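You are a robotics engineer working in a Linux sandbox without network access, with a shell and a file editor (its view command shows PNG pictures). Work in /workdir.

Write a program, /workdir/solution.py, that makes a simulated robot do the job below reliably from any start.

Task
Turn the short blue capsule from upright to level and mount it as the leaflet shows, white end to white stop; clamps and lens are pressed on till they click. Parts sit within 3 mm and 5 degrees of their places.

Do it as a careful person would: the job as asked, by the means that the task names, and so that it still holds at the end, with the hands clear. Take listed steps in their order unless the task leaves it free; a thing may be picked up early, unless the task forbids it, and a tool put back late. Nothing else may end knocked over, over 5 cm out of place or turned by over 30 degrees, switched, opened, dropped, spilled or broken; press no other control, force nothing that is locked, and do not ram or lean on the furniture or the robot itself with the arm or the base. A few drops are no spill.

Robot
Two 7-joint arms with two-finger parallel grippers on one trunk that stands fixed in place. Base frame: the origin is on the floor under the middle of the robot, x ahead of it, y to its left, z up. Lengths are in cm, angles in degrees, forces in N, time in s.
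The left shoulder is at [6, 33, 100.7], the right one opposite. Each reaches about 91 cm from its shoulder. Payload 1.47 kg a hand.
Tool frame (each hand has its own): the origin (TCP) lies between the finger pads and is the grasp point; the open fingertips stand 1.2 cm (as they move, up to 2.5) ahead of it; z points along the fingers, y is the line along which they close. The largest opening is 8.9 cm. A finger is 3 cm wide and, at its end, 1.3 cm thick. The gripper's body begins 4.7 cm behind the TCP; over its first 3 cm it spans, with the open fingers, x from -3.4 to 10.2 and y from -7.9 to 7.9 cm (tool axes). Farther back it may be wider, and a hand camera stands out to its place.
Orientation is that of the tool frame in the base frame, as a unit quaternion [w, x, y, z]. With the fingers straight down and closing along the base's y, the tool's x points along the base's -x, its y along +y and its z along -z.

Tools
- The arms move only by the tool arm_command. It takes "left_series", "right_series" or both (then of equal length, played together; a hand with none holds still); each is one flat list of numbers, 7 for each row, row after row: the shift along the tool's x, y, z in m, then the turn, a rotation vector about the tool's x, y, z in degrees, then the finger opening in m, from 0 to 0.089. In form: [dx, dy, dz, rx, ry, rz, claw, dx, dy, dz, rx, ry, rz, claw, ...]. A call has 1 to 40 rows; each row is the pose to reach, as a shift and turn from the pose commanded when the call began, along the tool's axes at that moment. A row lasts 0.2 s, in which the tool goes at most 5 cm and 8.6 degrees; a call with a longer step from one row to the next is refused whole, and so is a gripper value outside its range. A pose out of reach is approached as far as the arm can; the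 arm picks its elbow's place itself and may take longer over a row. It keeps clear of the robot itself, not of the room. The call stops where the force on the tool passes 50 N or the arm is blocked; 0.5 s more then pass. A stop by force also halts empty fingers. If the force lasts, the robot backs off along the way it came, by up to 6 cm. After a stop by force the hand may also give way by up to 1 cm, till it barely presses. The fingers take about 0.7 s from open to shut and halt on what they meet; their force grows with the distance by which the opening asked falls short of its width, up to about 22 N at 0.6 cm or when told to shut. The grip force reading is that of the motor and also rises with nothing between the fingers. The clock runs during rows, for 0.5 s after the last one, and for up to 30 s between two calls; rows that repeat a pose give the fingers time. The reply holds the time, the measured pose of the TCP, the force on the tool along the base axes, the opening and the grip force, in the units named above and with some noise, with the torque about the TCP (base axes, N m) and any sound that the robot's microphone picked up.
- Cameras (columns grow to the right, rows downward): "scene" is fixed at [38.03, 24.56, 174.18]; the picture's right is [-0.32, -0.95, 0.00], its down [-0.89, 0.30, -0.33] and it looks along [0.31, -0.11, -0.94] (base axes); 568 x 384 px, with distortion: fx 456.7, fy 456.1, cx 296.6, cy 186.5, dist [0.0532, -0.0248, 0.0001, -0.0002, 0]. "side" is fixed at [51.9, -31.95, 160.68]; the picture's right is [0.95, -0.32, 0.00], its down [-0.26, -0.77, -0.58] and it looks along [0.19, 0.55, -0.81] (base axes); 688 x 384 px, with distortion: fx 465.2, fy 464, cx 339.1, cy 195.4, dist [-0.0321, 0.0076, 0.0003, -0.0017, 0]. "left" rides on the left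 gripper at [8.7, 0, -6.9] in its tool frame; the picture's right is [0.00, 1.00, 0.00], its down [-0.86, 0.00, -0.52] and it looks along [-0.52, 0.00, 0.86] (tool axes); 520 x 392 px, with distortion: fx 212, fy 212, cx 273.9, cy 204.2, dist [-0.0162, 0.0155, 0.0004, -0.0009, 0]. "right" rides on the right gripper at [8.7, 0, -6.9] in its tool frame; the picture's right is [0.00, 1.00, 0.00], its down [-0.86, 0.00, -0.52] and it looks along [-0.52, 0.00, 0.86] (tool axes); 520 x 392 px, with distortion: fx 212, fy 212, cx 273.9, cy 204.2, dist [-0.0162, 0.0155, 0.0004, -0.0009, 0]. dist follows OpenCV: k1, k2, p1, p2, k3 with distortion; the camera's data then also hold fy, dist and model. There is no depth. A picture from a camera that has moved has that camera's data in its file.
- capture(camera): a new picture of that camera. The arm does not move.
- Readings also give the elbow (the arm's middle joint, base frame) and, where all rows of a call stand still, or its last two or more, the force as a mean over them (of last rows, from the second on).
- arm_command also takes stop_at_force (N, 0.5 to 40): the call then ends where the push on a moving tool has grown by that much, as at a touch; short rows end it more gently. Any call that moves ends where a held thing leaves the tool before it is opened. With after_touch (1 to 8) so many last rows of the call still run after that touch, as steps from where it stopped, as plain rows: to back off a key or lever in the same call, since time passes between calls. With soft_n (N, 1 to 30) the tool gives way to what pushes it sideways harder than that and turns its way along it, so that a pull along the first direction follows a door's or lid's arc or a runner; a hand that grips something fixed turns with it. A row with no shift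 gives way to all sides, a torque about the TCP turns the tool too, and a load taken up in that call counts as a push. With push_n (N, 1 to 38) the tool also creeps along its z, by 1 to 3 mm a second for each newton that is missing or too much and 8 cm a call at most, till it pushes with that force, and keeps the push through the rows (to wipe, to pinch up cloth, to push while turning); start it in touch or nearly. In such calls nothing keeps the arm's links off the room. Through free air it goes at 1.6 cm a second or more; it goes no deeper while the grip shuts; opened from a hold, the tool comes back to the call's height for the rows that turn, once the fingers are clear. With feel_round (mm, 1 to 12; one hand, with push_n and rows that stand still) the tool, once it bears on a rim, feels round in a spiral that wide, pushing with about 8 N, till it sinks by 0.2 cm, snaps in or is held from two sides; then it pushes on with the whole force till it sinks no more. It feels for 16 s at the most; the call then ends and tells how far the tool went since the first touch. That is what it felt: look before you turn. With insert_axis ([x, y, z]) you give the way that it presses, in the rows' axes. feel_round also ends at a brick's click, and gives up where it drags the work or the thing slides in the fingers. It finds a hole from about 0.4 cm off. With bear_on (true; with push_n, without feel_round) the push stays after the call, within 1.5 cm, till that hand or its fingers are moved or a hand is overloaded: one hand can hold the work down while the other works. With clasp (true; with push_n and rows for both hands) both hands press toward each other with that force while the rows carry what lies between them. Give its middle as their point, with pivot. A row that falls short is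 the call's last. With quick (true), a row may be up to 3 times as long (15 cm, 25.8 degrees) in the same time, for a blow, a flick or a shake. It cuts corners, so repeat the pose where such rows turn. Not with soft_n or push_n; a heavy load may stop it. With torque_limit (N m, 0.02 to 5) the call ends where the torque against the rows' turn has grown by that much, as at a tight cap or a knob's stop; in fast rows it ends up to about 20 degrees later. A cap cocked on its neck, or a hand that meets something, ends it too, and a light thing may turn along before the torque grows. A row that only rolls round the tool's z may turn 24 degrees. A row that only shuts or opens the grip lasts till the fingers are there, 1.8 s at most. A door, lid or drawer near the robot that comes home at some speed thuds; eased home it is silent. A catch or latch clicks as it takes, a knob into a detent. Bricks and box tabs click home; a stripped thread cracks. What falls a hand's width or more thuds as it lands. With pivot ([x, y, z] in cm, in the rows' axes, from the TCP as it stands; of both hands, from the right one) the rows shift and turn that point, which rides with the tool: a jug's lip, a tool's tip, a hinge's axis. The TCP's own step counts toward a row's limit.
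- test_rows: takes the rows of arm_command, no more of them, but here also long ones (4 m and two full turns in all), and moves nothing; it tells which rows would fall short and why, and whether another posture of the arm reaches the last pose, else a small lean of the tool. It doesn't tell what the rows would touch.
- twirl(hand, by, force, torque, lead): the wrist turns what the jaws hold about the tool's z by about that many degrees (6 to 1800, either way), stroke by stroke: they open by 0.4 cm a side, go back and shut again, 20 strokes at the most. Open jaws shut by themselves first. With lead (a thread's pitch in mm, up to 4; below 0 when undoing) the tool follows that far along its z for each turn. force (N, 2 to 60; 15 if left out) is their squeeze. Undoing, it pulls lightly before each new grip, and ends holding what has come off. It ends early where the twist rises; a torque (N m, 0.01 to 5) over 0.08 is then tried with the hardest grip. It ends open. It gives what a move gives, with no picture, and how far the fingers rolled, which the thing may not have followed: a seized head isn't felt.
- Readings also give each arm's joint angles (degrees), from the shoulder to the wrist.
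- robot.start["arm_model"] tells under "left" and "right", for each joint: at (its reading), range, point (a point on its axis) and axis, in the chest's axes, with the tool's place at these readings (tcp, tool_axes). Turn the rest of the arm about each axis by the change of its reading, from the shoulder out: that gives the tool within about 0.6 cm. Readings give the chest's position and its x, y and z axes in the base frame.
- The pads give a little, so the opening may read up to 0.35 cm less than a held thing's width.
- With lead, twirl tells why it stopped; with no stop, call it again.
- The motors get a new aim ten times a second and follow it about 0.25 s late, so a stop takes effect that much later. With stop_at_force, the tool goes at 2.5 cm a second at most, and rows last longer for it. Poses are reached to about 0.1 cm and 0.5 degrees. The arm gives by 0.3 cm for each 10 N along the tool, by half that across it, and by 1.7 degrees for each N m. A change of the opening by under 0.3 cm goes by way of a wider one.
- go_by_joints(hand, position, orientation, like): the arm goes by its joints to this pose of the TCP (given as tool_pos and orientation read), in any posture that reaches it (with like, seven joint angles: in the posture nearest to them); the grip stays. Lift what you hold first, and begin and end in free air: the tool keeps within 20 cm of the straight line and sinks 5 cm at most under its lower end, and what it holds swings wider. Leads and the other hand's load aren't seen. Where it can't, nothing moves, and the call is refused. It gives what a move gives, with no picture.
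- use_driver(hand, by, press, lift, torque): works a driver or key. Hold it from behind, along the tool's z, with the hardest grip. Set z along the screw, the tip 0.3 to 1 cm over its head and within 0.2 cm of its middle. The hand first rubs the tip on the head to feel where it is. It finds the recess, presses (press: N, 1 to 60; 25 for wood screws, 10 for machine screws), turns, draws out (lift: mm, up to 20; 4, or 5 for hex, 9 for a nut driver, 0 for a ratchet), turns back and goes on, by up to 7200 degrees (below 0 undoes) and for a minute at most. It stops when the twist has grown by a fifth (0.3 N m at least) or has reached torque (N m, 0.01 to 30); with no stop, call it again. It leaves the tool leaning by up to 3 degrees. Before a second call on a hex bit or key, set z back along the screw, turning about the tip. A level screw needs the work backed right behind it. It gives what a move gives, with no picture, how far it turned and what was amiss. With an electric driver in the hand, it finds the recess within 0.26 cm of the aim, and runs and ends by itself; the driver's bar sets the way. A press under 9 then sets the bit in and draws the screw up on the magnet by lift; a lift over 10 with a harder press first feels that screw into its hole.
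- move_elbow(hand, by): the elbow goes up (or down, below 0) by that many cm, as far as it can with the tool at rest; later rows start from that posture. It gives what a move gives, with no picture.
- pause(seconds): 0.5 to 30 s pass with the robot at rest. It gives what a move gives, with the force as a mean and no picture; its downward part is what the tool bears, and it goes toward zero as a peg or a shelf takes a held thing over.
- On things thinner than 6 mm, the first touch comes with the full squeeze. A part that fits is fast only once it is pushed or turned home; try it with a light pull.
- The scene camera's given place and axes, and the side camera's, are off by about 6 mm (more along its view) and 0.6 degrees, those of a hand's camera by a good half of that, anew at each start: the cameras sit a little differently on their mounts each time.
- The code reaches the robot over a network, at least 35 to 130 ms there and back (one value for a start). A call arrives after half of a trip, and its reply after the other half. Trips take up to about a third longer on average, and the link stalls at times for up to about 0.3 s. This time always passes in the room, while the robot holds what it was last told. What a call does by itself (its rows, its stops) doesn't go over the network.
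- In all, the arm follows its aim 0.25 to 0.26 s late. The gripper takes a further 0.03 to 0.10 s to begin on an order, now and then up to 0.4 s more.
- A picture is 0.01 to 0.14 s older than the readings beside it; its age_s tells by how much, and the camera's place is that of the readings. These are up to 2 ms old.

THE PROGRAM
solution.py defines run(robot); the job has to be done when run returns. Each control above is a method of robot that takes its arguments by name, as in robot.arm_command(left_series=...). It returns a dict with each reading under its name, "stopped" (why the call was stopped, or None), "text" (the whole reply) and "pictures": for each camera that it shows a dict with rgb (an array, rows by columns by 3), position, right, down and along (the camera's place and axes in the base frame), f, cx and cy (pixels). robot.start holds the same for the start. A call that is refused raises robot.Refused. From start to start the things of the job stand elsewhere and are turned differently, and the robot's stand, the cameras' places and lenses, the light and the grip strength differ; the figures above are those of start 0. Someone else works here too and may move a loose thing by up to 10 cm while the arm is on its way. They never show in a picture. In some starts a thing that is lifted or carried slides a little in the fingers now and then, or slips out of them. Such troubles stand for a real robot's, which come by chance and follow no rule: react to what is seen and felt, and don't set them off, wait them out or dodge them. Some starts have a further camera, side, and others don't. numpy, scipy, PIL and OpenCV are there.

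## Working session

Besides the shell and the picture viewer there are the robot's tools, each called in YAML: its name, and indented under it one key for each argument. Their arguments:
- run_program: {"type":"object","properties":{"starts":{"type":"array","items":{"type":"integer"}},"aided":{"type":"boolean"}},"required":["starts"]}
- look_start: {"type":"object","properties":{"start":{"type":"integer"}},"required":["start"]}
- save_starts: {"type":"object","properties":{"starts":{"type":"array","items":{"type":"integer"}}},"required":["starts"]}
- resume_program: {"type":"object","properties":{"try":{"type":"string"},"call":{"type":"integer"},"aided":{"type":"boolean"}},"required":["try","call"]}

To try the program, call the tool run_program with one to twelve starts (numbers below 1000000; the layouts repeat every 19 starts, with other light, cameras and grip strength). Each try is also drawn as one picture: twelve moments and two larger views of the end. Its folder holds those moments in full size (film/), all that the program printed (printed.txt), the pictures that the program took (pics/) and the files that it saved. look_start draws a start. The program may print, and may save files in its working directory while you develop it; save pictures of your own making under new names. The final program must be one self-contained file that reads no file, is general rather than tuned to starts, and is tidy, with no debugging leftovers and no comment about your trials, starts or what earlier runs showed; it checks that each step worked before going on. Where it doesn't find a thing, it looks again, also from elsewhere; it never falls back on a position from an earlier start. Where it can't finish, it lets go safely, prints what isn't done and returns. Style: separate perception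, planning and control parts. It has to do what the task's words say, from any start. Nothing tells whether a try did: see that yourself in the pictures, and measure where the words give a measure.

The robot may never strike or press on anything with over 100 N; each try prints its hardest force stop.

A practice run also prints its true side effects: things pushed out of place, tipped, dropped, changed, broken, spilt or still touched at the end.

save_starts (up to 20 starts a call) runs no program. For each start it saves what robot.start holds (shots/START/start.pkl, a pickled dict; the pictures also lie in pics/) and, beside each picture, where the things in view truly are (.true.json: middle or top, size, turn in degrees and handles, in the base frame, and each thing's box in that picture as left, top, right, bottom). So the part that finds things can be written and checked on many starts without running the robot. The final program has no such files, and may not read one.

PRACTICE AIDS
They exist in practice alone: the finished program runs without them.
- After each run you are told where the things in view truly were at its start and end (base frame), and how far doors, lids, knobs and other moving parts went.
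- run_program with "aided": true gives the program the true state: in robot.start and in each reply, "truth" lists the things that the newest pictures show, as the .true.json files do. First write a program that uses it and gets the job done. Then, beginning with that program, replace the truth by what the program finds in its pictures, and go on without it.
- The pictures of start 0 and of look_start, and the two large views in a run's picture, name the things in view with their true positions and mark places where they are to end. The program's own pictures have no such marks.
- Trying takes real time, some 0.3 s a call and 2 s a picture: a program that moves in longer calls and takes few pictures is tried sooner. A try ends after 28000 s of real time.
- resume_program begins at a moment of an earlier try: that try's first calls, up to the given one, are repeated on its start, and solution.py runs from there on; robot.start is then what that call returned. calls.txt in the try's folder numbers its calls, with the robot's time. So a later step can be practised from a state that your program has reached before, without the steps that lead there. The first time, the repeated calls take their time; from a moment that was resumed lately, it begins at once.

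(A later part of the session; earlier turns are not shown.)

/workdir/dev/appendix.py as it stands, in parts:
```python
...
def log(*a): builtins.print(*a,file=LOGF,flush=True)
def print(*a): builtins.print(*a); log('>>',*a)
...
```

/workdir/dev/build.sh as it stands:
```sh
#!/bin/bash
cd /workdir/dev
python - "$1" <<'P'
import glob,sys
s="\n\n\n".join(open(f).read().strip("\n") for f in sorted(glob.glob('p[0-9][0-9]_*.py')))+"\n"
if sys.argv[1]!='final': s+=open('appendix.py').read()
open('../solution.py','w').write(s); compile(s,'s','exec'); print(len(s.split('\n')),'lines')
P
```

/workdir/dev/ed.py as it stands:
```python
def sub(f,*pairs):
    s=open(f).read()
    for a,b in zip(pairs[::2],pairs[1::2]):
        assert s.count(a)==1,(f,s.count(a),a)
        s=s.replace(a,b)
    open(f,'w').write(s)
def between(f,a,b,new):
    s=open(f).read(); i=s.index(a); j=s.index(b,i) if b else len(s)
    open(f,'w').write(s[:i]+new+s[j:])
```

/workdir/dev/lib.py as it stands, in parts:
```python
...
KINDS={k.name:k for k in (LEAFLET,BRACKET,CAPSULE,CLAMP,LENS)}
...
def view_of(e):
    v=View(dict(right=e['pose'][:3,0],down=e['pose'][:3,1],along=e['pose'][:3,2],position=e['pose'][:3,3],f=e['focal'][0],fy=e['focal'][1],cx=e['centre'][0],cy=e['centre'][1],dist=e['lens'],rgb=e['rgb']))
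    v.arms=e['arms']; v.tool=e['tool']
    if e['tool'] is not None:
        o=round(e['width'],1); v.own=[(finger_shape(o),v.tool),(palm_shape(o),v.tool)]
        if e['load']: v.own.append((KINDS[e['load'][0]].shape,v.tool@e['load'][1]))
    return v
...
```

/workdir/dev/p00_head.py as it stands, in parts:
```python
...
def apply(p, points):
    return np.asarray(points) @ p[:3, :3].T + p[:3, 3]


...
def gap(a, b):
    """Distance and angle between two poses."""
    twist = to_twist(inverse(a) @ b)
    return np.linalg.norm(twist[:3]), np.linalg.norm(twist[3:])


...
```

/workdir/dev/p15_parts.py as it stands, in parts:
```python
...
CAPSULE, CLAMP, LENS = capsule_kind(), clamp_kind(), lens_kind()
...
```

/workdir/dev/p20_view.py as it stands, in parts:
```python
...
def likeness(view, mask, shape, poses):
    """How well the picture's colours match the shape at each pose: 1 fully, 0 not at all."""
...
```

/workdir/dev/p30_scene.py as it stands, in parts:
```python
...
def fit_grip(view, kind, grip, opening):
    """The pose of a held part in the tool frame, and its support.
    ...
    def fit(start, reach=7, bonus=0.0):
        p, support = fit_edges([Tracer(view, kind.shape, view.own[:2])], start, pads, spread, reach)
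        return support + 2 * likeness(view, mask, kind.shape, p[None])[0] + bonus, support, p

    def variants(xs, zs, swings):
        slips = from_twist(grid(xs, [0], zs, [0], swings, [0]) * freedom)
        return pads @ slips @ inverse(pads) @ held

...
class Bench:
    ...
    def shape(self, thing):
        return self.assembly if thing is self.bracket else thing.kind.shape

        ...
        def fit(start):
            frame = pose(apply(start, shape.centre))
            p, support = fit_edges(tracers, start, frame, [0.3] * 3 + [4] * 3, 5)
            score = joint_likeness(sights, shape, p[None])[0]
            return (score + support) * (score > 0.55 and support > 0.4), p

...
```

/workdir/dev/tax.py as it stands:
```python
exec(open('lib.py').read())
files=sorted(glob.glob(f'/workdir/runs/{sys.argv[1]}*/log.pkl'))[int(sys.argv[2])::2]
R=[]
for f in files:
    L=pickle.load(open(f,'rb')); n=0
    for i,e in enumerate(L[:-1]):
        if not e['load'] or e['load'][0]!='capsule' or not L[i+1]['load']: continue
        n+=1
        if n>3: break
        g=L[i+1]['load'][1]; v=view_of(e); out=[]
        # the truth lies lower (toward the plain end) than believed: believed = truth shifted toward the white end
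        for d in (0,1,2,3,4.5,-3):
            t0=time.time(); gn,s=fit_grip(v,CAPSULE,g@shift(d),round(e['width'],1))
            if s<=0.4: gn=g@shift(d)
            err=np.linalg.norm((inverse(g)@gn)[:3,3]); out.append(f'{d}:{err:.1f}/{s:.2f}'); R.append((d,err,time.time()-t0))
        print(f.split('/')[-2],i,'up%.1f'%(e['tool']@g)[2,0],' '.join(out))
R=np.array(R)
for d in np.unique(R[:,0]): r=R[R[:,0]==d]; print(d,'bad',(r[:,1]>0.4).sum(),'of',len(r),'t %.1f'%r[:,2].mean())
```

View /workdir/m1.png

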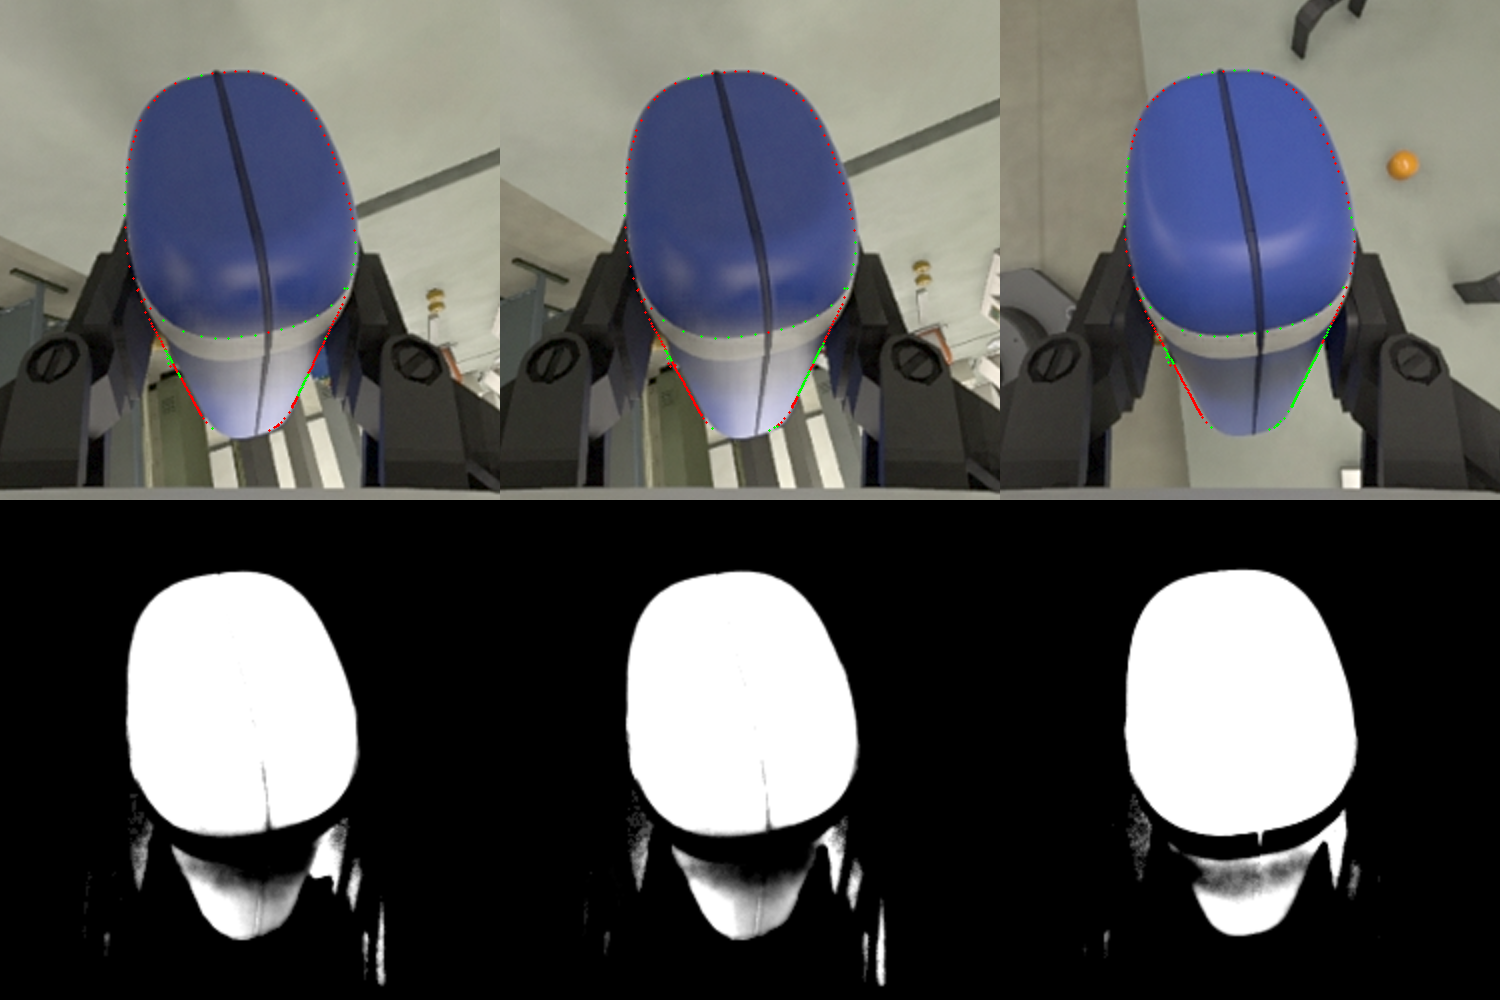

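```bash
cd /workdir/dev; export OMP_NUM_THREADS=1 OPENBLAS_NUM_THREADS=1; cat > tjump.py <<'P'
exec(open('lib.py').read())
_b=best_of; last=[None]
def best_of(f):
    f=list(f); last[0]=f; return _b(f)
files=sorted(sum([glob.glob(f'/workdir/runs/{r}*/log.pkl') for r in sys.argv[1].split(',')],[]))[int(sys.argv[2])::2]
N=collections.Counter()
for f in files:
    L=pickle.load(open(f,'rb'))
    for i,e in enumerate(L):
        if not e['load']: continue
        kind=KINDS[e['load'][0]]; g=e['load'][1]; v=view_of(e); N[kind.name]+=1
        fit_grip(v,kind,g,round(e['width'],1)); F=last[0]
        if len(F)==2: continue
        N[kind.name+' wide']+=1
        a,b=_b(F[:2]),_b(F)
        if b[0]<=a[0]: continue
        ts=[t for t in (e['truth'] or []) if t['name'].split()[-1]==kind.name]
        def err(p):
            m=apply(p,kind.shape.centre); return min([np.linalg.norm(m-t['centre']) for t in ts],default=-1)
        d=np.linalg.norm(apply(a[2],kind.shape.centre)-apply(b[2],kind.shape.centre))
        print(kind.name,f.split('/')[-2],i,'stay %.2f/%.2f jump %.2f/%.2f  gain %.2f/%.2f  by %.1fcm %.0fdeg  err %.1f -> %.1f'%(a[0],a[1],b[0],b[1],b[0]-a[0],b[1]-a[1],d,gap(a[2],b[2])[1],err(a[2]),err(b[2])),flush=True)
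print('N',dict(N))
P
(python tjump.py 023,024,025,026,031,034,035,036,037,039 0 > o1.txt 2>&1 &) ; python tjump.py 023,024,025,026,031,034,035,036,037,039 1 > o2.txt 2>&1; sleep 30; cat o1.txt o2.txt | sort | cut -c1-200
```

```text
N {'capsule': 245, 'capsule wide': 22, 'clamp': 443, 'lens': 236, 'clamp wide': 28, 'lens wide': 39}
capsule 023_start0 9 stay 2.44/0.60 jump 2.77/0.73  gain 0.33/0.13  by 0.2cm 0deg  err 0.2 -> 0.2
capsule 023_start11 10 stay 1.52/0.31 jump 2.94/0.76  gain 1.42/0.45  by 1.2cm 1deg  err 1.4 -> 0.2
capsule 023_start11 9 stay 1.43/0.23 jump 2.93/0.76  gain 1.50/0.53  by 1.7cm 4deg  err 2.0 -> 0.3
capsule 024_start11 9 stay 2.46/0.56 jump 2.85/0.79  gain 0.39/0.24  by 0.2cm 0deg  err 0.2 -> 0.3
capsule 024_start5 10 stay 2.42/0.26 jump 3.23/0.89  gain 0.81/0.63  by 0.3cm 2deg  err 0.2 -> 0.3
capsule 024_start9 34 stay 2.42/0.61 jump 2.50/0.73  gain 0.08/0.12  by 0.0cm 0deg  err 0.2 -> 0.2
capsule 025_start11 10 stay 1.11/0.21 jump 1.90/0.13  gain 0.79/-0.08  by 0.6cm 69deg  err 5.7 -> 5.8
capsule 025_start11 9 stay 1.00/0.20 jump 1.76/0.13  gain 0.76/-0.07  by 2.6cm 30deg  err 5.3 -> 3.2
capsule 025_start4 9 stay 1.35/0.40 jump 1.56/0.49  gain 0.21/0.09  by 4.9cm 1deg  err 8.6 -> 3.7
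capsule 026_start14 12 stay 2.80/0.63 jump 2.84/0.71  gain 0.04/0.08  by 0.0cm 0deg  err 0.2 -> 0.2
capsule 031_start7 28 stay 2.87/0.63 jump 2.97/0.78  gain 0.10/0.15  by 0.0cm 0deg  err 0.2 -> 0.1
capsule 034_start131 10 stay 1.73/0.52 jump 2.92/0.90  gain 1.18/0.38  by 2.6cm 1deg  err -1.0 -> -1.0
capsule 034_start131 11 stay 1.84/0.55 jump 3.07/0.87  gain 1.24/0.32  by 2.3cm 1deg  err -1.0 -> -1.0
capsule 034_start131 9 stay 1.27/0.50 jump 2.92/0.92  gain 1.65/0.42  by 3.5cm 1deg  err -1.0 -> -1.0
capsule 034_start133 19 stay 2.50/0.57 jump 2.67/0.81  gain 0.17/0.24  by 0.2cm 0deg  err -1.0 -> -1.0
capsule 035_start307 11 stay 2.30/0.36 jump 2.69/0.90  gain 0.39/0.54  by 0.4cm 2deg  err -1.0 -> -1.0
capsule 035_start307 26 stay 1.39/0.11 jump 2.17/0.63  gain 0.77/0.52  by 1.1cm 2deg  err -1.0 -> -1.0
capsule 035_start307 27 stay 2.17/0.65 jump 2.22/0.65  gain 0.05/0.00  by 0.3cm 0deg  err -1.0 -> -1.0
capsule 035_start307 28 stay 1.87/0.64 jump 2.06/0.61  gain 0.19/-0.02  by 0.5cm 0deg  err -1.0 -> -1.0
capsule 035_start309 18 stay 2.53/0.53 jump 2.57/0.57  gain 0.03/0.04  by 0.9cm 8deg  err -1.0 -> -1.0
capsule 035_start309 19 stay 2.38/0.47 jump 2.54/0.54  gain 0.16/0.07  by 1.0cm 10deg  err -1.0 -> -1.0
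capsule 036_start133 10 stay 2.48/0.52 jump 3.14/0.84  gain 0.66/0.32  by 0.7cm 2deg  err -1.0 -> -1.0
capsule 036_start302 10 stay 1.33/0.41 jump 2.95/0.86  gain 1.62/0.45  by 2.9cm 1deg  err -1.0 -> -1.0
capsule 036_start302 11 stay 1.51/0.44 jump 3.02/0.86  gain 1.51/0.42  by 2.9cm 1deg  err -1.0 -> -1.0
capsule 036_start302 35 stay 2.46/0.53 jump 3.20/0.85  gain 0.75/0.32  by 0.2cm 0deg  err -1.0 -> -1.0
capsule 036_start307 16 stay 2.91/0.63 jump 2.94/0.70  gain 0.03/0.07  by 0.0cm 0deg  err -1.0 -> -1.0
capsule 036_start309 9 stay 2.65/0.51 jump 3.10/0.85  gain 0.46/0.35  by 0.2cm 0deg  err -1.0 -> -1.0
capsule 037_start317 20 stay 2.70/0.64 jump 2.75/0.81  gain 0.05/0.17  by 0.1cm 0deg  err -1.0 -> -1.0
capsule 037_start317 28 stay 1.11/0.38 jump 3.01/0.85  gain 1.90/0.47  by 2.8cm 0deg  err -1.0 -> -1.0
capsule 037_start320 12 stay 2.55/0.49 jump 3.06/0.81  gain 0.52/0.33  by 0.3cm 1deg  err -1.0 -> -1.0
capsule 037_start320 9 stay 1.50/0.42 jump 2.93/0.79  gain 1.43/0.37  by 1.1cm 0deg  err -1.0 -> -1.0
clamp 023_start7 21 stay 1.47/0.40 jump 2.69/0.89  gain 1.22/0.50  by 0.6cm 0deg  err 0.5 -> 0.1
clamp 024_start11 21 stay 2.20/0.49 jump 2.84/0.95  gain 0.64/0.45  by 0.4cm 4deg  err 0.4 -> 0.1
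clamp 024_start5 24 stay 2.03/0.38 jump 2.81/0.96  gain 0.78/0.58  by 0.7cm 1deg  err 0.5 -> 0.2
clamp 026_start11 26 stay 0.92/0.32 jump 2.44/0.80  gain 1.51/0.48  by 1.0cm 2deg  err 0.8 -> 0.3
clamp 026_start16 15 stay 2.21/0.42 jump 2.55/0.76  gain 0.34/0.34  by 0.3cm 5deg  err 0.4 -> 0.4
clamp 026_start6 33 stay 1.48/0.60 jump 1.59/0.34  gain 0.11/-0.26  by 0.5cm 6deg  err 0.1 -> 0.6
clamp 026_start8 38 stay 2.30/0.52 jump 2.78/0.83  gain 0.48/0.31  by 0.4cm 2deg  err 0.3 -> 0.1
clamp 031_start5 28 stay 1.19/0.14 jump 2.24/0.38  gain 1.05/0.25  by 2.0cm 69deg  err 3.2 -> 1.3
clamp 031_start5 29 stay 1.13/0.16 jump 2.29/0.43  gain 1.16/0.28  by 2.1cm 75deg  err 3.1 -> 1.2
clamp 031_start5 30 stay 1.51/0.20 jump 2.49/0.77  gain 0.98/0.57  by 1.4cm 50deg  err 1.2 -> 0.2
clamp 031_start5 45 stay 1.34/0.33 jump 2.68/0.79  gain 1.33/0.46  by 0.7cm 3deg  err 0.7 -> 0.1
clamp 031_start7 42 stay 1.71/0.35 jump 2.58/0.81  gain 0.86/0.46  by 0.4cm 2deg  err 0.3 -> 0.2
clamp 034_start117 22 stay 1.60/0.59 jump 1.63/0.33  gain 0.03/-0.26  by 0.7cm 14deg  err -1.0 -> -1.0
clamp 034_start117 26 stay 1.48/0.55 jump 1.75/0.29  gain 0.27/-0.26  by 1.5cm 96deg  err -1.0 -> -1.0
clamp 034_start133 29 stay 1.89/0.33 jump 2.78/0.86  gain 0.89/0.53  by 0.4cm 2deg  err -1.0 -> -1.0
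clamp 034_start133 30 stay 0.81/0.32 jump 2.67/0.82  gain 1.86/0.50  by 0.9cm 3deg  err -1.0 -> -1.0
clamp 034_start211 18 stay 2.21/0.45 jump 2.76/0.92  gain 0.55/0.47  by 0.3cm 1deg  err -1.0 -> -1.0
clamp 035_start309 34 stay 1.86/0.41 jump 2.54/0.88  gain 0.68/0.46  by 0.4cm 2deg  err -1.0 -> -1.0
clamp 035_start309 44 stay 2.02/0.42 jump 2.63/0.81  gain 0.60/0.39  by 0.4cm 4deg  err -1.0 -> -1.0
clamp 035_start310 32 stay 1.38/0.57 jump 1.63/0.30  gain 0.24/-0.27  by 0.6cm 2deg  err -1.0 -> -1.0
clamp 036_start133 18 stay 2.13/0.47 jump 2.68/0.80  gain 0.55/0.33  by 0.4cm 2deg  err -1.0 -> -1.0
clamp 036_start303 23 stay 2.23/0.32 jump 2.62/0.79  gain 0.40/0.48  by 0.3cm 7deg  err -1.0 -> -1.0
clamp 036_start307 24 stay 0.99/0.25 jump 2.26/0.71  gain 1.27/0.46  by 0.7cm 2deg  err -1.0 -> -1.0
clamp 036_start307 37 stay 1.90/0.39 jump 2.33/0.73  gain 0.43/0.34  by 0.4cm 3deg  err -1.0 -> -1.0
clamp 036_start307 39 stay 1.94/0.58 jump 2.09/0.58  gain 0.15/-0.00  by 2.7cm 69deg  err -1.0 -> -1.0
clamp 036_start309 26 stay 1.81/0.38 jump 2.68/0.84  gain 0.87/0.46  by 0.5cm 4deg  err -1.0 -> -1.0
clamp 036_start312 32 stay 1.98/0.63 jump 2.13/0.64  gain 0.15/0.00  by 0.2cm 2deg  err -1.0 -> -1.0
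clamp 036_start313 23 stay 1.64/0.65 jump 1.70/0.35  gain 0.06/-0.30  by 0.7cm 6deg  err -1.0 -> -1.0
clamp 036_start313 29 stay 1.96/0.48 jump 2.69/0.96  gain 0.72/0.48  by 0.3cm 3deg  err -1.0 -> -1.0
clamp 036_start314 24 stay 1.92/0.64 jump 2.02/0.64  gain 0.10/0.00  by 0.0cm 1deg  err -1.0 -> -1.0
clamp 037_start302 47 stay 2.09/0.44 jump 2.60/0.79  gain 0.52/0.35  by 0.3cm 3deg  err -1.0 -> -1.0
clamp 037_start302 59 stay 2.06/0.65 jump 2.14/0.44  gain 0.08/-0.21  by 0.7cm 5deg  err -1.0 -> -1.0
clamp 037_start318 27 stay 1.53/0.60 jump 1.62/0.28  gain 0.09/-0.32  by 1.7cm 42deg  err -1.0 -> -1.0
clamp 037_start326 30 stay 1.84/0.63 jump 1.86/0.29  gain 0.03/-0.35  by 2.6cm 71deg  err -1.0 -> -1.0
clamp 037_start326 34 stay 1.76/0.59 jump 1.96/0.50  gain 0.20/-0.09  by 2.4cm 68deg  err -1.0 -> -1.0
clamp 037_start326 35 stay 1.50/0.20 jump 1.80/0.39  gain 0.30/0.19  by 0.8cm 7deg  err -1.0 -> -1.0
clamp 037_start326 61 stay 1.89/0.63 jump 1.92/0.39  gain 0.03/-0.24  by 2.4cm 68deg  err -1.0 -> -1.0
clamp 039_start402 50 stay 1.94/0.47 jump 2.56/0.78  gain 0.63/0.31  by 0.3cm 2deg  err 0.4 -> 0.2
clamp 039_start407 23 stay 2.57/0.58 jump 2.64/0.71  gain 0.07/0.13  by 0.3cm 2deg  err 0.2 -> 0.3
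lens 024_start5 35 stay 2.31/0.61 jump 2.53/0.94  gain 0.22/0.32  by 0.1cm 0deg  err 0.2 -> 0.1
lens 025_start9 101 stay 2.32/0.62 jump 2.50/0.67  gain 0.17/0.05  by 0.2cm 0deg  err 0.1 -> 0.2
lens 025_start9 66 stay 1.58/0.15 jump 1.96/0.47  gain 0.38/0.32  by 0.3cm 0deg  err 0.3 -> 0.4
lens 026_start11 46 stay 2.62/0.62 jump 2.64/0.68  gain 0.02/0.05  by 0.2cm 1deg  err 0.2 -> 0.3
lens 026_start14 40 stay 2.09/0.50 jump 2.19/0.62  gain 0.11/0.12  by 0.1cm 1deg  err 0.3 -> 0.4
lens 026_start14 61 stay 2.43/0.54 jump 2.78/0.93  gain 0.35/0.39  by 0.2cm 1deg  err 0.1 -> 0.2
lens 026_start14 65 stay 2.53/0.63 jump 2.80/0.93  gain 0.27/0.30  by 0.2cm 1deg  err 0.1 -> 0.2
lens 026_start18 60 stay 2.28/0.57 jump 2.49/0.90  gain 0.21/0.34  by 0.2cm 1deg  err 0.1 -> 0.2
lens 026_start8 65 stay 2.15/0.58 jump 2.15/0.64  gain 0.01/0.06  by 0.4cm 0deg  err 0.3 -> 0.2
lens 031_start0 78 stay 2.24/0.58 jump 2.56/0.96  gain 0.32/0.39  by 0.1cm 0deg  err 0.2 -> 0.3
lens 031_start0 79 stay 2.49/0.58 jump 2.74/0.85  gain 0.25/0.27  by 0.2cm 1deg  err 0.1 -> 0.2
lens 031_start0 97 stay 2.53/0.64 jump 2.55/0.68  gain 0.02/0.05  by 0.2cm 0deg  err 0.5 -> 0.3
lens 031_start7 120 stay 2.10/0.56 jump 2.24/0.81  gain 0.14/0.26  by 0.1cm 1deg  err 0.2 -> 0.1
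lens 031_start7 121 stay 2.19/0.63 jump 2.21/0.81  gain 0.02/0.19  by 0.1cm 1deg  err 0.2 -> 0.1
lens 031_start7 125 stay 2.53/0.64 jump 2.65/0.89  gain 0.11/0.25  by 0.1cm 1deg  err 0.2 -> 0.1
lens 034_start112 44 stay 2.41/0.50 jump 2.60/0.73  gain 0.19/0.23  by 0.2cm 1deg  err -1.0 -> -1.0
lens 034_start112 45 stay 2.35/0.46 jump 2.56/0.73  gain 0.20/0.27  by 0.2cm 1deg  err -1.0 -> -1.0
lens 034_start113 43 stay 2.13/0.50 jump 2.33/0.81  gain 0.20/0.31  by 0.2cm 1deg  err -1.0 -> -1.0
lens 034_start113 44 stay 2.15/0.50 jump 2.48/0.88  gain 0.33/0.38  by 0.2cm 1deg  err -1.0 -> -1.0
lens 034_start114 36 stay 1.98/0.62 jump 2.34/0.85  gain 0.37/0.24  by 0.3cm 1deg  err -1.0 -> -1.0
lens 034_start114 37 stay 2.31/0.54 jump 2.53/0.81  gain 0.23/0.28  by 0.2cm 1deg  err -1.0 -> -1.0
lens 034_start115 69 stay 2.30/0.57 jump 2.65/1.00  gain 0.34/0.43  by 0.2cm 1deg  err -1.0 -> -1.0
lens 034_start115 70 stay 2.58/0.57 jump 2.74/1.00  gain 0.16/0.43  by 0.3cm 1deg  err -1.0 -> -1.0
lens 034_start115 71 stay 2.20/0.50 jump 2.42/0.75  gain 0.22/0.25  by 0.3cm 1deg  err -1.0 -> -1.0
lens 034_start115 72 stay 2.23/0.52 jump 2.32/0.64  gain 0.09/0.12  by 0.3cm 1deg  err -1.0 -> -1.0
lens 034_start116 45 stay 2.18/0.56 jump 2.57/0.96  gain 0.39/0.41  by 0.2cm 0deg  err -1.0 -> -1.0
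lens 034_start116 46 stay 2.21/0.58 jump 2.56/0.96  gain 0.35/0.39  by 0.2cm 1deg  err -1.0 -> -1.0
lens 034_start117 50 stay 2.39/0.58 jump 2.55/0.79  gain 0.17/0.21  by 0.1cm 1deg  err -1.0 -> -1.0
lens 034_start117 51 stay 2.64/0.62 jump 2.76/0.83  gain 0.12/0.21  by 0.2cm 1deg  err -1.0 -> -1.0
lens 034_start117 52 stay 1.98/0.50 jump 2.33/0.83  gain 0.35/0.33  by 0.3cm 1deg  err -1.0 -> -1.0
lens 034_start117 53 stay 2.13/0.54 jump 2.41/0.83  gain 0.28/0.29  by 0.3cm 1deg  err -1.0 -> -1.0
lens 034_start131 44 stay 2.20/0.58 jump 2.47/0.88  gain 0.27/0.31  by 0.2cm 1deg  err -1.0 -> -1.0
lens 034_start133 50 stay 2.59/0.63 jump 2.71/0.89  gain 0.12/0.26  by 0.2cm 1deg  err -1.0 -> -1.0
lens 035_start301 44 stay 2.00/0.58 jump 2.34/0.88  gain 0.34/0.31  by 0.2cm 0deg  err -1.0 -> -1.0
lens 035_start301 45 stay 2.34/0.54 jump 2.43/0.73  gain 0.09/0.19  by 0.2cm 1deg  err -1.0 -> -1.0
lens 035_start301 46 stay 2.38/0.54 jump 2.50/0.77  gain 0.12/0.23  by 0.2cm 1deg  err -1.0 -> -1.0
lens 035_start304 40 stay 2.46/0.54 jump 2.74/0.92  gain 0.28/0.38  by 0.2cm 1deg  err -1.0 -> -1.0
lens 035_start304 41 stay 2.43/0.54 jump 2.73/0.92  gain 0.31/0.38  by 0.2cm 1deg  err -1.0 -> -1.0
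lens 035_start305 36 stay 2.33/0.50 jump 2.60/0.80  gain 0.27/0.30  by 0.3cm 1deg  err -1.0 -> -1.0
lens 035_start305 37 stay 2.45/0.61 jump 2.60/0.80  gain 0.14/0.19  by 0.3cm 1deg  err -1.0 -> -1.0
lens 035_start306 59 stay 2.25/0.56 jump 2.57/0.96  gain 0.32/0.41  by 0.2cm 1deg  err -1.0 -> -1.0
lens 035_start307 77 stay 2.15/0.50 jump 2.23/0.66  gain 0.08/0.16  by 0.3cm 1deg  err -1.0 -> -1.0
lens 035_start307 78 stay 2.11/0.46 jump 2.27/0.69  gain 0.16/0.23  by 0.3cm 1deg  err -1.0 -> -1.0
lens 035_start308 35 stay 2.24/0.57 jump 2.51/0.97  gain 0.27/0.40  by 0.3cm 1deg  err -1.0 -> -1.0
lens 036_start115 34 stay 2.49/0.52 jump 2.65/1.00  gain 0.17/0.48  by 0.3cm 1deg  err -1.0 -> -1.0
lens 036_start115 35 stay 2.50/0.50 jump 2.82/0.96  gain 0.32/0.46  by 0.3cm 1deg  err -1.0 -> -1.0
lens 036_start115 36 stay 2.26/0.52 jump 2.46/0.71  gain 0.20/0.20  by 0.3cm 1deg  err -1.0 -> -1.0
lens 036_start115 37 stay 2.28/0.52 jump 2.49/0.75  gain 0.20/0.23  by 0.3cm 1deg  err -1.0 -> -1.0
lens 036_start133 36 stay 2.34/0.59 jump 2.62/0.93  gain 0.28/0.33  by 0.2cm 1deg  err -1.0 -> -1.0
lens 036_start133 37 stay 2.42/0.48 jump 2.69/0.82  gain 0.27/0.34  by 0.2cm 0deg  err -1.0 -> -1.0
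lens 036_start133 38 stay 2.47/0.52 jump 2.68/0.81  gain 0.21/0.30  by 0.2cm 1deg  err -1.0 -> -1.0
lens 036_start301 38 stay 2.10/0.48 jump 2.44/0.85  gain 0.33/0.37  by 0.1cm 0deg  err -1.0 -> -1.0
lens 036_start301 39 stay 2.13/0.48 jump 2.46/0.85  gain 0.33/0.37  by 0.1cm 0deg  err -1.0 -> -1.0
lens 036_start302 108 stay 2.40/0.60 jump 2.43/0.63  gain 0.03/0.03  by 0.1cm 1deg  err -1.0 -> -1.0
lens 036_start302 110 stay 2.43/0.57 jump 2.66/0.90  gain 0.23/0.33  by 0.1cm 1deg  err -1.0 -> -1.0
lens 036_start307 55 stay 2.60/0.61 jump 2.67/0.79  gain 0.07/0.18  by 0.3cm 0deg  err -1.0 -> -1.0
lens 036_start307 56 stay 2.09/0.52 jump 2.23/0.68  gain 0.15/0.16  by 0.2cm 1deg  err -1.0 -> -1.0
lens 036_start307 57 stay 2.18/0.56 jump 2.25/0.71  gain 0.07/0.16  by 0.3cm 1deg  err -1.0 -> -1.0
lens 036_start312 54 stay 2.62/0.63 jump 2.73/0.82  gain 0.11/0.19  by 0.4cm 0deg  err -1.0 -> -1.0
lens 036_start314 54 stay 2.21/0.52 jump 2.49/0.74  gain 0.28/0.22  by 0.1cm 1deg  err -1.0 -> -1.0
lens 036_start314 55 stay 2.26/0.52 jump 2.51/0.74  gain 0.25/0.22  by 0.1cm 1deg  err -1.0 -> -1.0
lens 036_start315 44 stay 2.60/0.61 jump 2.73/0.86  gain 0.13/0.26  by 0.5cm 1deg  err -1.0 -> -1.0
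lens 036_start316 46 stay 1.92/0.50 jump 2.26/0.81  gain 0.34/0.31  by 0.2cm 1deg  err -1.0 -> -1.0
lens 036_start316 49 stay 2.04/0.54 jump 2.36/0.89  gain 0.33/0.35  by 0.2cm 1deg  err -1.0 -> -1.0
lens 036_start316 52 stay 2.53/0.63 jump 2.71/0.93  gain 0.18/0.30  by 0.2cm 1deg  err -1.0 -> -1.0
lens 037_start324 46 stay 2.60/0.65 jump 2.92/0.97  gain 0.32/0.33  by 0.4cm 1deg  err -1.0 -> -1.0
lens 037_start326 75 stay 2.48/0.59 jump 2.49/0.86  gain 0.01/0.26  by 0.3cm 1deg  err -1.0 -> -1.0
lens 037_start326 76 stay 2.67/0.63 jump 2.71/0.79  gain 0.04/0.16  by 0.3cm 1deg  err -1.0 -> -1.0
lens 037_start326 77 stay 2.03/0.52 jump 2.39/0.76  gain 0.36/0.24  by 0.3cm 1deg  err -1.0 -> -1.0
lens 037_start326 78 stay 2.11/0.56 jump 2.48/0.79  gain 0.37/0.23  by 0.3cm 1deg  err -1.0 -> -1.0
lens 039_start402 66 stay 2.23/0.52 jump 2.31/0.48  gain 0.08/-0.04  by 0.0cm 1deg  err 0.3 -> 0.3
lens 039_start402 67 stay 2.34/0.54 jump 2.44/0.54  gain 0.10/0.00  by 0.0cm 1deg  err 0.2 -> 0.3
lens 039_start402 70 stay 2.18/0.52 jump 2.27/0.48  gain 0.09/-0.04  by 0.0cm 1deg  err 0.3 -> 0.3
lens 039_start407 64 stay 2.21/0.56 jump 2.45/0.89  gain 0.24/0.33  by 0.2cm 1deg  err 0.3 -> 0.5
```

```bash
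cd /workdir/dev; export OMP_NUM_THREADS=1 OPENBLAS_NUM_THREADS=1; python - <<'P'
from ed import *
between('p30_scene.py','    fits = [fit(held, 2, 0.1), fit(held, 7, 0.1)]','    before, after = (view','''    stayed, starts = best_of([fit(held, 2, 0.1), fit(held, 7, 0.1)]), []
    if stayed[1] < 0.65:
        starts.extend(variants((-0.5, 0, 0.5), (0, 0.7), (-12, 0, 12)))
        for slide, swing in ((1.8, 100), (5.1, 10)) if kind is not LENS else ():
            offsets = np.arange(-slide, slide + 0.1, 0.3)
            moved = variants(offsets, offsets, range(-swing, swing + 1, 5))
            starts.extend(moved[np.argsort(-likeness(view, mask, kind.shape, moved))[:6]])
    # Gloss and dark backgrounds mislead the colours, so the edges have to fit better too.
    rivals = [rival for rival in map(fit, starts) if rival[1] > stayed[1] + 0.1]
    _, support, found = best_of([stayed] + rivals)
''')
P
sed -n 21,58p p30_scene.py; python t407.py 2>&1 | sed -n 10,12p | cut -c1-200; (python tax.py 036 0 > o1.txt 2>&1 &); python tgrip.py 023,026,039 | cut -c1-200; sleep 100; tail -6 o1.txt
```

```text
def fit_grip(view, kind, grip, opening):
    """The pose of a held part in the tool frame, and its support.

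    Between the pads a part can only slide along them, mostly downward, and swing about the
    closing line. It is taken to lie as before unless the picture shows it elsewhere.
    """
    down = -view.tool[2]
    pads = (view.tool @ shift(z=fingertip(opening) - 1)
            @ turn("y", np.degrees(np.arctan2(down[0], down[2]))))
    # The lens is so nearly a ball that a swing would pass for a slide.
    freedom = np.array([0.2, 1, 1, 0.4, 0.1, 0.4]) if kind is LENS else 1
    spread = np.array([0.25, 0.04, 0.25, 0.5, 3, 0.5]) * freedom
    held, mask = view.tool @ grip, view.uncovered(load=False)

    def fit(start, reach=7, bonus=0.0):
        p, support = fit_edges([Tracer(view, kind.shape, view.own[:2])], start, pads, spread, reach)
        return support + 2 * likeness(view, mask, kind.shape, p[None])[0] + bonus, support, p

    def variants(xs, zs, swings):
        slips = from_twist(grid(xs, [0], zs, [0], swings, [0]) * freedom)
        return pads @ slips @ inverse(pads) @ held

    stayed, starts = best_of([fit(held, 2, 0.1), fit(held, 7, 0.1)]), []
    if stayed[1] < 0.65:
        starts.extend(variants((-0.5, 0, 0.5), (0, 0.7), (-12, 0, 12)))
        for slide, swing in ((1.8, 100), (5.1, 10)) if kind is not LENS else ():
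            offsets = np.arange(-slide, slide + 0.1, 0.3)
            moved = variants(offsets, offsets, range(-swing, swing + 1, 5))
            starts.extend(moved[np.argsort(-likeness(view, mask, kind.shape, moved))[:6]])
    # Gloss and dark backgrounds mislead the colours, so the edges have to fit better too.
    rivals = [rival for rival in map(fit, starts) if rival[1] > stayed[1] + 0.1]
    _, support, found = best_of([stayed] + rivals)
    before, after = (view.pixels(apply(p, kind.shape.skin)) for p in (held, found))
    shifted = np.linalg.norm(after - before, axis=1)[view.inside(before)].mean() > 0.8
    return inverse(view.tool) @ found if shifted else grip, support


def lens_attitude(tracers, rough):
067_right 0.5772727272727273 [ 0.1   0.07  0.01  0.32  0.55 -0.36] low 84.27345299225787 x axis [0.37 0.93 0.01]
071_right 0.6227272727272727 [-0.  0. -0.  0.  0.  0.] low 89.04217593701136 x axis [0.37 0.93 0.01]
077_right 0.8119266055045872 [-0.01 -0.04  0.03  0.03 -0.05  0.21] low 85.41614807982323 x axis [0.07 0.31 0.95]
capsule 109 rms new [0.09 0.1  0.1 ] old [0.11 0.11 0.24] max [0.24 0.28 0.33 0.64 0.46 2.34] supp [0.57 0.64 0.83]
clamp 223 rms new [0.08 0.07 0.16] old [0.08 0.07 0.16] max [0.26 0.21 0.4  0.26 0.21 0.41] supp [0.58 0.69 0.83]
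   026_start16 15 [-0.14 -0.17 -0.38 -0.16 -0.18 -0.41  0.73]
   026_start16 24 [ 0.08 -0.05 -0.4   0.08 -0.05 -0.4   0.77]
   039_start407 37 [ 0.07 -0.06 -0.39  0.07 -0.06 -0.39  0.83]
lens 141 rms new [0.1  0.09 0.12] old [0.12 0.09 0.21] max [0.29 0.36 0.27 0.29 0.36 0.66] supp [0.5  0.67 0.89]
   039_start407 54 [-0.14  0.36  0.07 -0.14  0.36  0.07  0.74]
```

```bash
cd /workdir/dev; while pgrep -f tax.py >/dev/null; do sleep 5; done; tail -6 o1.txt; ./build.sh
```

```text
-3.0 bad 0 of 16 t 4.0
0.0 bad 0 of 16 t 0.8
1.0 bad 0 of 16 t 4.3
2.0 bad 0 of 16 t 4.2
3.0 bad 0 of 16 t 4.2
4.5 bad 0 of 16 t 4.1
2463 lines
```

run_program:
  starts: [412,413,414,415,416,417,418,419,420,421,422,423]
  aided: false

```text
start 412: the program ran to its end; ended at 330 s after 190 calls; force stops 0; side effects: none; picture: runs/040_start412/film.png
truly, at the start (base frame, cm): capsule bracket middle [63.0, -9.2, 76.6], turned -107.0 degrees; short blue capsule middle [66.1, -32.4, 82.5], turned 158.0 degrees; black strap clamp middle [73.5, 20.0, 77.5], turned -129.0 degrees; black strap clamp middle [59.0, 13.3, 77.5], turned -72.0 degrees; orange lens middle [81.3, 18.8, 75.1], turned -56.0 degrees
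truly, at the end (base frame, cm): capsule bracket middle [63.0, -9.3, 76.6], turned -107.0 degrees; short blue capsule middle [63.0, -9.3, 78.5], turned -107.0 degrees; black strap clamp middle [61.7, -13.7, 78.4], turned 74.0 degrees; black strap clamp middle [64.3, -4.9, 78.4], turned 74.0 degrees; orange lens middle [63.0, -9.3, 81.5], turned -77.0 degrees
Trouble: the lens is not where the grasp was planned.
Done: capsule, both clamps and lens are mounted.

start 413: the program ran to its end; ended at 466 s after 237 calls; force stops 0; side effects: none; picture: runs/040_start413/film.png
truly, at the start (base frame, cm): capsule bracket middle [66.9, -0.3, 76.6], turned -19.0 degrees; short blue capsule middle [56.3, -21.4, 82.5], turned 180.0 degrees; black strap clamp middle [73.2, 26.2, 77.5], turned -123.0 degrees; black strap clamp middle [71.8, 17.0, 77.5], turned -112.0 degrees; orange lens middle [81.6, 24.7, 75.1], turned -123.0 degrees
truly, at the end (base frame, cm): capsule bracket middle [67.0, -0.4, 76.6], turned -19.0 degrees; short blue capsule middle [67.0, -0.4, 78.5], turned -19.0 degrees; black strap clamp middle [62.7, 1.1, 78.4], turned -19.0 degrees; black strap clamp middle [71.4, -1.9, 78.4], turned 161.0 degrees; orange lens middle [67.0, -0.4, 81.5], turned -143.0 degrees
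Trouble: the clamp is no longer where it was.
Done: capsule, both clamps and lens are mounted.

start 414: the program ran to its end; ended at 351 s after 193 calls; force stops 0; side effects: none; picture: runs/040_start414/film.png
truly, at the start (base frame, cm): capsule bracket middle [68.4, 0.2, 76.6], turned -178.0 degrees; short blue capsule middle [59.9, -23.4, 82.5], turned -169.0 degrees; black strap clamp middle [72.9, 21.3, 77.5], turned -115.0 degrees; black strap clamp middle [57.1, 10.6, 77.5], turned -92.0 degrees; orange lens middle [60.7, -13.3, 75.1], turned 133.0 degrees
truly, at the end (base frame, cm): capsule bracket middle [68.6, 0.3, 76.6], turned -178.0 degrees; short blue capsule middle [68.6, 0.2, 78.5], turned -178.0 degrees; black strap clamp middle [73.2, 0.4, 78.4], turned -179.0 degrees; black strap clamp middle [64.0, 0.1, 78.4], turned 2.0 degrees; orange lens middle [68.6, 0.2, 81.5], turned 147.0 degrees
Done: capsule, both clamps and lens are mounted.

start 415: the program ran to its end; ended at 365 s after 204 calls; force stops 0; side effects: none; picture: runs/040_start415/film.png
truly, at the start (base frame, cm): capsule bracket middle [63.2, -5.0, 76.6], turned -143.0 degrees; short blue capsule middle [54.6, -24.9, 82.5], turned -170.0 degrees; black strap clamp middle [74.9, 18.5, 77.5], turned -69.0 degrees; black strap clamp middle [61.0, 10.8, 77.5], turned -82.0 degrees; orange lens middle [69.5, -19.0, 75.1], turned -3.0 degrees
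truly, at the end (base frame, cm): capsule bracket middle [63.3, -5.0, 76.6], turned -143.0 degrees; short blue capsule middle [63.2, -5.1, 78.5], turned -143.0 degrees; black strap clamp middle [67.0, -2.3, 78.4], turned 37.0 degrees; black strap clamp middle [59.6, -7.8, 78.4], turned -143.0 degrees; orange lens middle [63.2, -5.1, 81.5], turned -5.0 degrees
Trouble: the capsule can't be put there as it is held.
Done: capsule, both clamps and lens are mounted.

start 416: the program ran to its end; ended at 612 s after 316 calls; force stops 0; side effects: none; picture: runs/040_start416/film.png
truly, at the start (base frame, cm): capsule bracket middle [70.8, -2.8, 76.6], turned -64.0 degrees; short blue capsule middle [54.7, -11.9, 82.5], turned -153.0 degrees; black strap clamp middle [61.1, 20.5, 77.5], turned -69.0 degrees; black strap clamp middle [73.4, 25.3, 77.5], turned -70.0 degrees; orange lens middle [56.1, 4.7, 75.1], turned 107.0 degrees
truly, at the end (base frame, cm): capsule bracket middle [70.8, -3.1, 76.6], turned -63.0 degrees; short blue capsule middle [70.8, -3.1, 78.5], turned -63.0 degrees; black strap clamp middle [68.8, 1.0, 78.4], turned 117.0 degrees; black strap clamp middle [72.9, -7.2, 78.4], turned -63.0 degrees; orange lens middle [70.8, -3.1, 81.5], turned -113.0 degrees
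Trouble: the lens slipped out of the fingers.
Done: capsule, both clamps and lens are mounted.

start 417: the program ran to its end; ended at 428 s after 243 calls; force stops 0; side effects: none; picture: runs/040_start417/film.png
truly, at the start (base frame, cm): capsule bracket middle [69.2, 0.5, 76.6], turned 43.0 degrees; short blue capsule middle [60.8, -29.2, 82.5], turned -146.0 degrees; black strap clamp middle [61.3, 27.8, 77.5], turned -86.0 degrees; black strap clamp middle [74.5, 18.4, 77.5], turned -50.0 degrees; orange lens middle [67.8, 20.5, 75.1], turned 1.0 degrees
truly, at the end (base frame, cm): capsule bracket middle [69.1, 0.5, 76.6], turned 43.0 degrees; short blue capsule middle [69.1, 0.5, 78.5], turned 43.0 degrees; black strap clamp middle [72.5, 3.6, 78.4], turned -137.0 degrees; black strap clamp middle [65.8, -2.7, 78.4], turned 43.0 degrees; orange lens middle [69.1, 0.5, 81.5], turned 30.0 degrees
Trouble: the capsule slipped out of the fingers.
Done: capsule, both clamps and lens are mounted.

start 418: the program ran to its end; ended at 325 s after 185 calls; force stops 0; side effects: none; picture: runs/040_start418/film.png
truly, at the start (base frame, cm): capsule bracket middle [71.2, 9.4, 76.6], turned 128.0 degrees; short blue capsule middle [60.4, -7.0, 82.5], turned -173.0 degrees; black strap clamp middle [66.9, 38.8, 77.5], turned -77.0 degrees; black strap clamp middle [63.8, 25.6, 77.5], turned -88.0 degrees; orange lens middle [68.0, 46.0, 75.1], turned -35.0 degrees
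truly, at the end (base frame, cm): capsule bracket middle [71.3, 9.2, 76.6], turned 128.0 degrees; short blue capsule middle [71.4, 9.2, 78.5], turned 128.0 degrees; black strap clamp middle [74.1, 5.6, 78.4], turned 128.0 degrees; black strap clamp middle [68.5, 12.9, 78.4], turned 128.0 degrees; orange lens middle [71.4, 9.2, 81.5], turned -76.0 degrees
Done: capsule, both clamps and lens are mounted.

start 419: the program ran to its end; ended at 402 s after 211 calls; force stops 0; side effects: none; picture: runs/040_start419/film.png
truly, at the start (base frame, cm): capsule bracket middle [69.3, -12.3, 76.6], turned 156.0 degrees; short blue capsule middle [71.8, -38.5, 82.5], turned 174.0 degrees; black strap clamp middle [64.6, 20.5, 77.5], turned -126.0 degrees; black strap clamp middle [64.8, 5.7, 77.5], turned -111.0 degrees; orange lens middle [75.3, 18.4, 75.1], turned 23.0 degrees
truly, at the end (base frame, cm): capsule bracket middle [69.6, -12.3, 76.6], turned 156.0 degrees; short blue capsule middle [69.6, -12.3, 78.5], turned 156.0 degrees; black strap clamp middle [65.4, -10.5, 78.4], turned -24.0 degrees; black strap clamp middle [73.8, -14.2, 78.4], turned 156.0 degrees; orange lens middle [69.6, -12.3, 81.5], turned 10.0 degrees
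Trouble: the capsule slipped out of the fingers.
Trouble: the clamp is not where the grasp was planned.
Done: capsule, both clamps and lens are mounted.

start 420: the program ran to its end; ended at 353 s after 202 calls; force stops 0; side effects: none; picture: runs/040_start420/film.png
truly, at the start (base frame, cm): capsule bracket middle [63.2, 2.2, 76.6], turned 81.0 degrees; short blue capsule middle [61.8, -14.0, 82.5], turned -166.0 degrees; black strap clamp middle [62.7, 36.5, 77.5], turned -85.0 degrees; black strap clamp middle [56.4, 29.6, 77.5], turned -95.0 degrees; orange lens middle [60.6, 21.7, 75.1], turned -4.0 degrees
truly, at the end (base frame, cm): capsule bracket middle [63.0, 2.2, 76.6], turned 81.0 degrees; short blue capsule middle [63.0, 2.2, 78.5], turned 81.0 degrees; black strap clamp middle [63.8, 6.7, 78.4], turned 81.0 degrees; black strap clamp middle [62.3, -2.3, 78.4], turned 80.0 degrees; orange lens middle [63.0, 2.2, 81.5], turned 106.0 degrees
Done: capsule, both clamps and lens are mounted.

start 421: the program ran to its end; ended at 595 s after 300 calls; force stops 0; side effects: none; picture: runs/040_start421/film.png
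truly, at the start (base frame, cm): capsule bracket middle [71.6, -10.0, 76.6], turned 31.0 degrees; short blue capsule middle [55.1, -27.5, 82.5], turned 178.0 degrees; black strap clamp middle [67.7, 31.4, 77.5], turned -112.0 degrees; black strap clamp middle [62.0, 15.3, 77.5], turned -49.0 degrees; orange lens middle [71.7, 4.1, 75.1], turned -178.0 degrees
truly, at the end (base frame, cm): capsule bracket middle [71.7, -9.8, 76.6], turned 32.0 degrees; short blue capsule middle [71.8, -9.7, 78.5], turned 32.0 degrees; black strap clamp middle [67.8, -12.2, 78.4], turned 31.0 degrees; black strap clamp middle [75.6, -7.4, 78.4], turned 32.0 degrees; orange lens middle [71.8, -9.7, 81.5], turned -157.0 degrees
Trouble: the capsule slipped out of the fingers.
Done: capsule, both clamps and lens are mounted.

start 422: the program ran to its end; ended at 309 s after 190 calls; force stops 0; side effects: none; picture: runs/040_start422/film.png
truly, at the start (base frame, cm): capsule bracket middle [67.5, -8.0, 76.6], turned -101.0 degrees; short blue capsule middle [62.5, -39.1, 82.5], turned -168.0 degrees; black strap clamp middle [64.5, 18.0, 77.5], turned -117.0 degrees; black strap clamp middle [67.4, 6.4, 77.5], turned -97.0 degrees; orange lens middle [67.4, 25.2, 75.1], turned 38.0 degrees
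truly, at the end (base frame, cm): capsule bracket middle [67.5, -8.0, 76.6], turned -101.0 degrees; short blue capsule middle [67.5, -8.0, 78.5], turned -101.0 degrees; black strap clamp middle [66.6, -12.6, 78.4], turned -101.0 degrees; black strap clamp middle [68.4, -3.5, 78.4], turned -101.0 degrees; orange lens middle [67.5, -8.0, 81.5], turned 15.0 degrees
Done: capsule, both clamps and lens are mounted.

start 423: the program ran to its end; ended at 562 s after 291 calls; force stops 0; side effects: none; picture: runs/040_start423/film.png
truly, at the start (base frame, cm): capsule bracket middle [61.0, -2.2, 76.6], turned -99.0 degrees; short blue capsule middle [70.4, -23.1, 82.5], turned -159.0 degrees; black strap clamp middle [74.4, 27.5, 77.5], turned -71.0 degrees; black strap clamp middle [66.2, 16.3, 77.5], turned -62.0 degrees; orange lens middle [73.7, -7.0, 75.1], turned 7.0 degrees
truly, at the end (base frame, cm): capsule bracket middle [60.9, -2.2, 76.6], turned -99.0 degrees; short blue capsule middle [60.9, -2.3, 78.5], turned -99.0 degrees; black strap clamp middle [60.1, -6.7, 78.4], turned -99.0 degrees; black strap clamp middle [61.6, 2.4, 78.4], turned 81.0 degrees; orange lens middle [60.9, -2.3, 81.5], turned 38.0 degrees
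Trouble: the capsule is no longer where it was.
Trouble: the capsule slipped out of the fingers.
Trouble: the capsule slipped out of the fingers.
Done: capsule, both clamps and lens are mounted.
```

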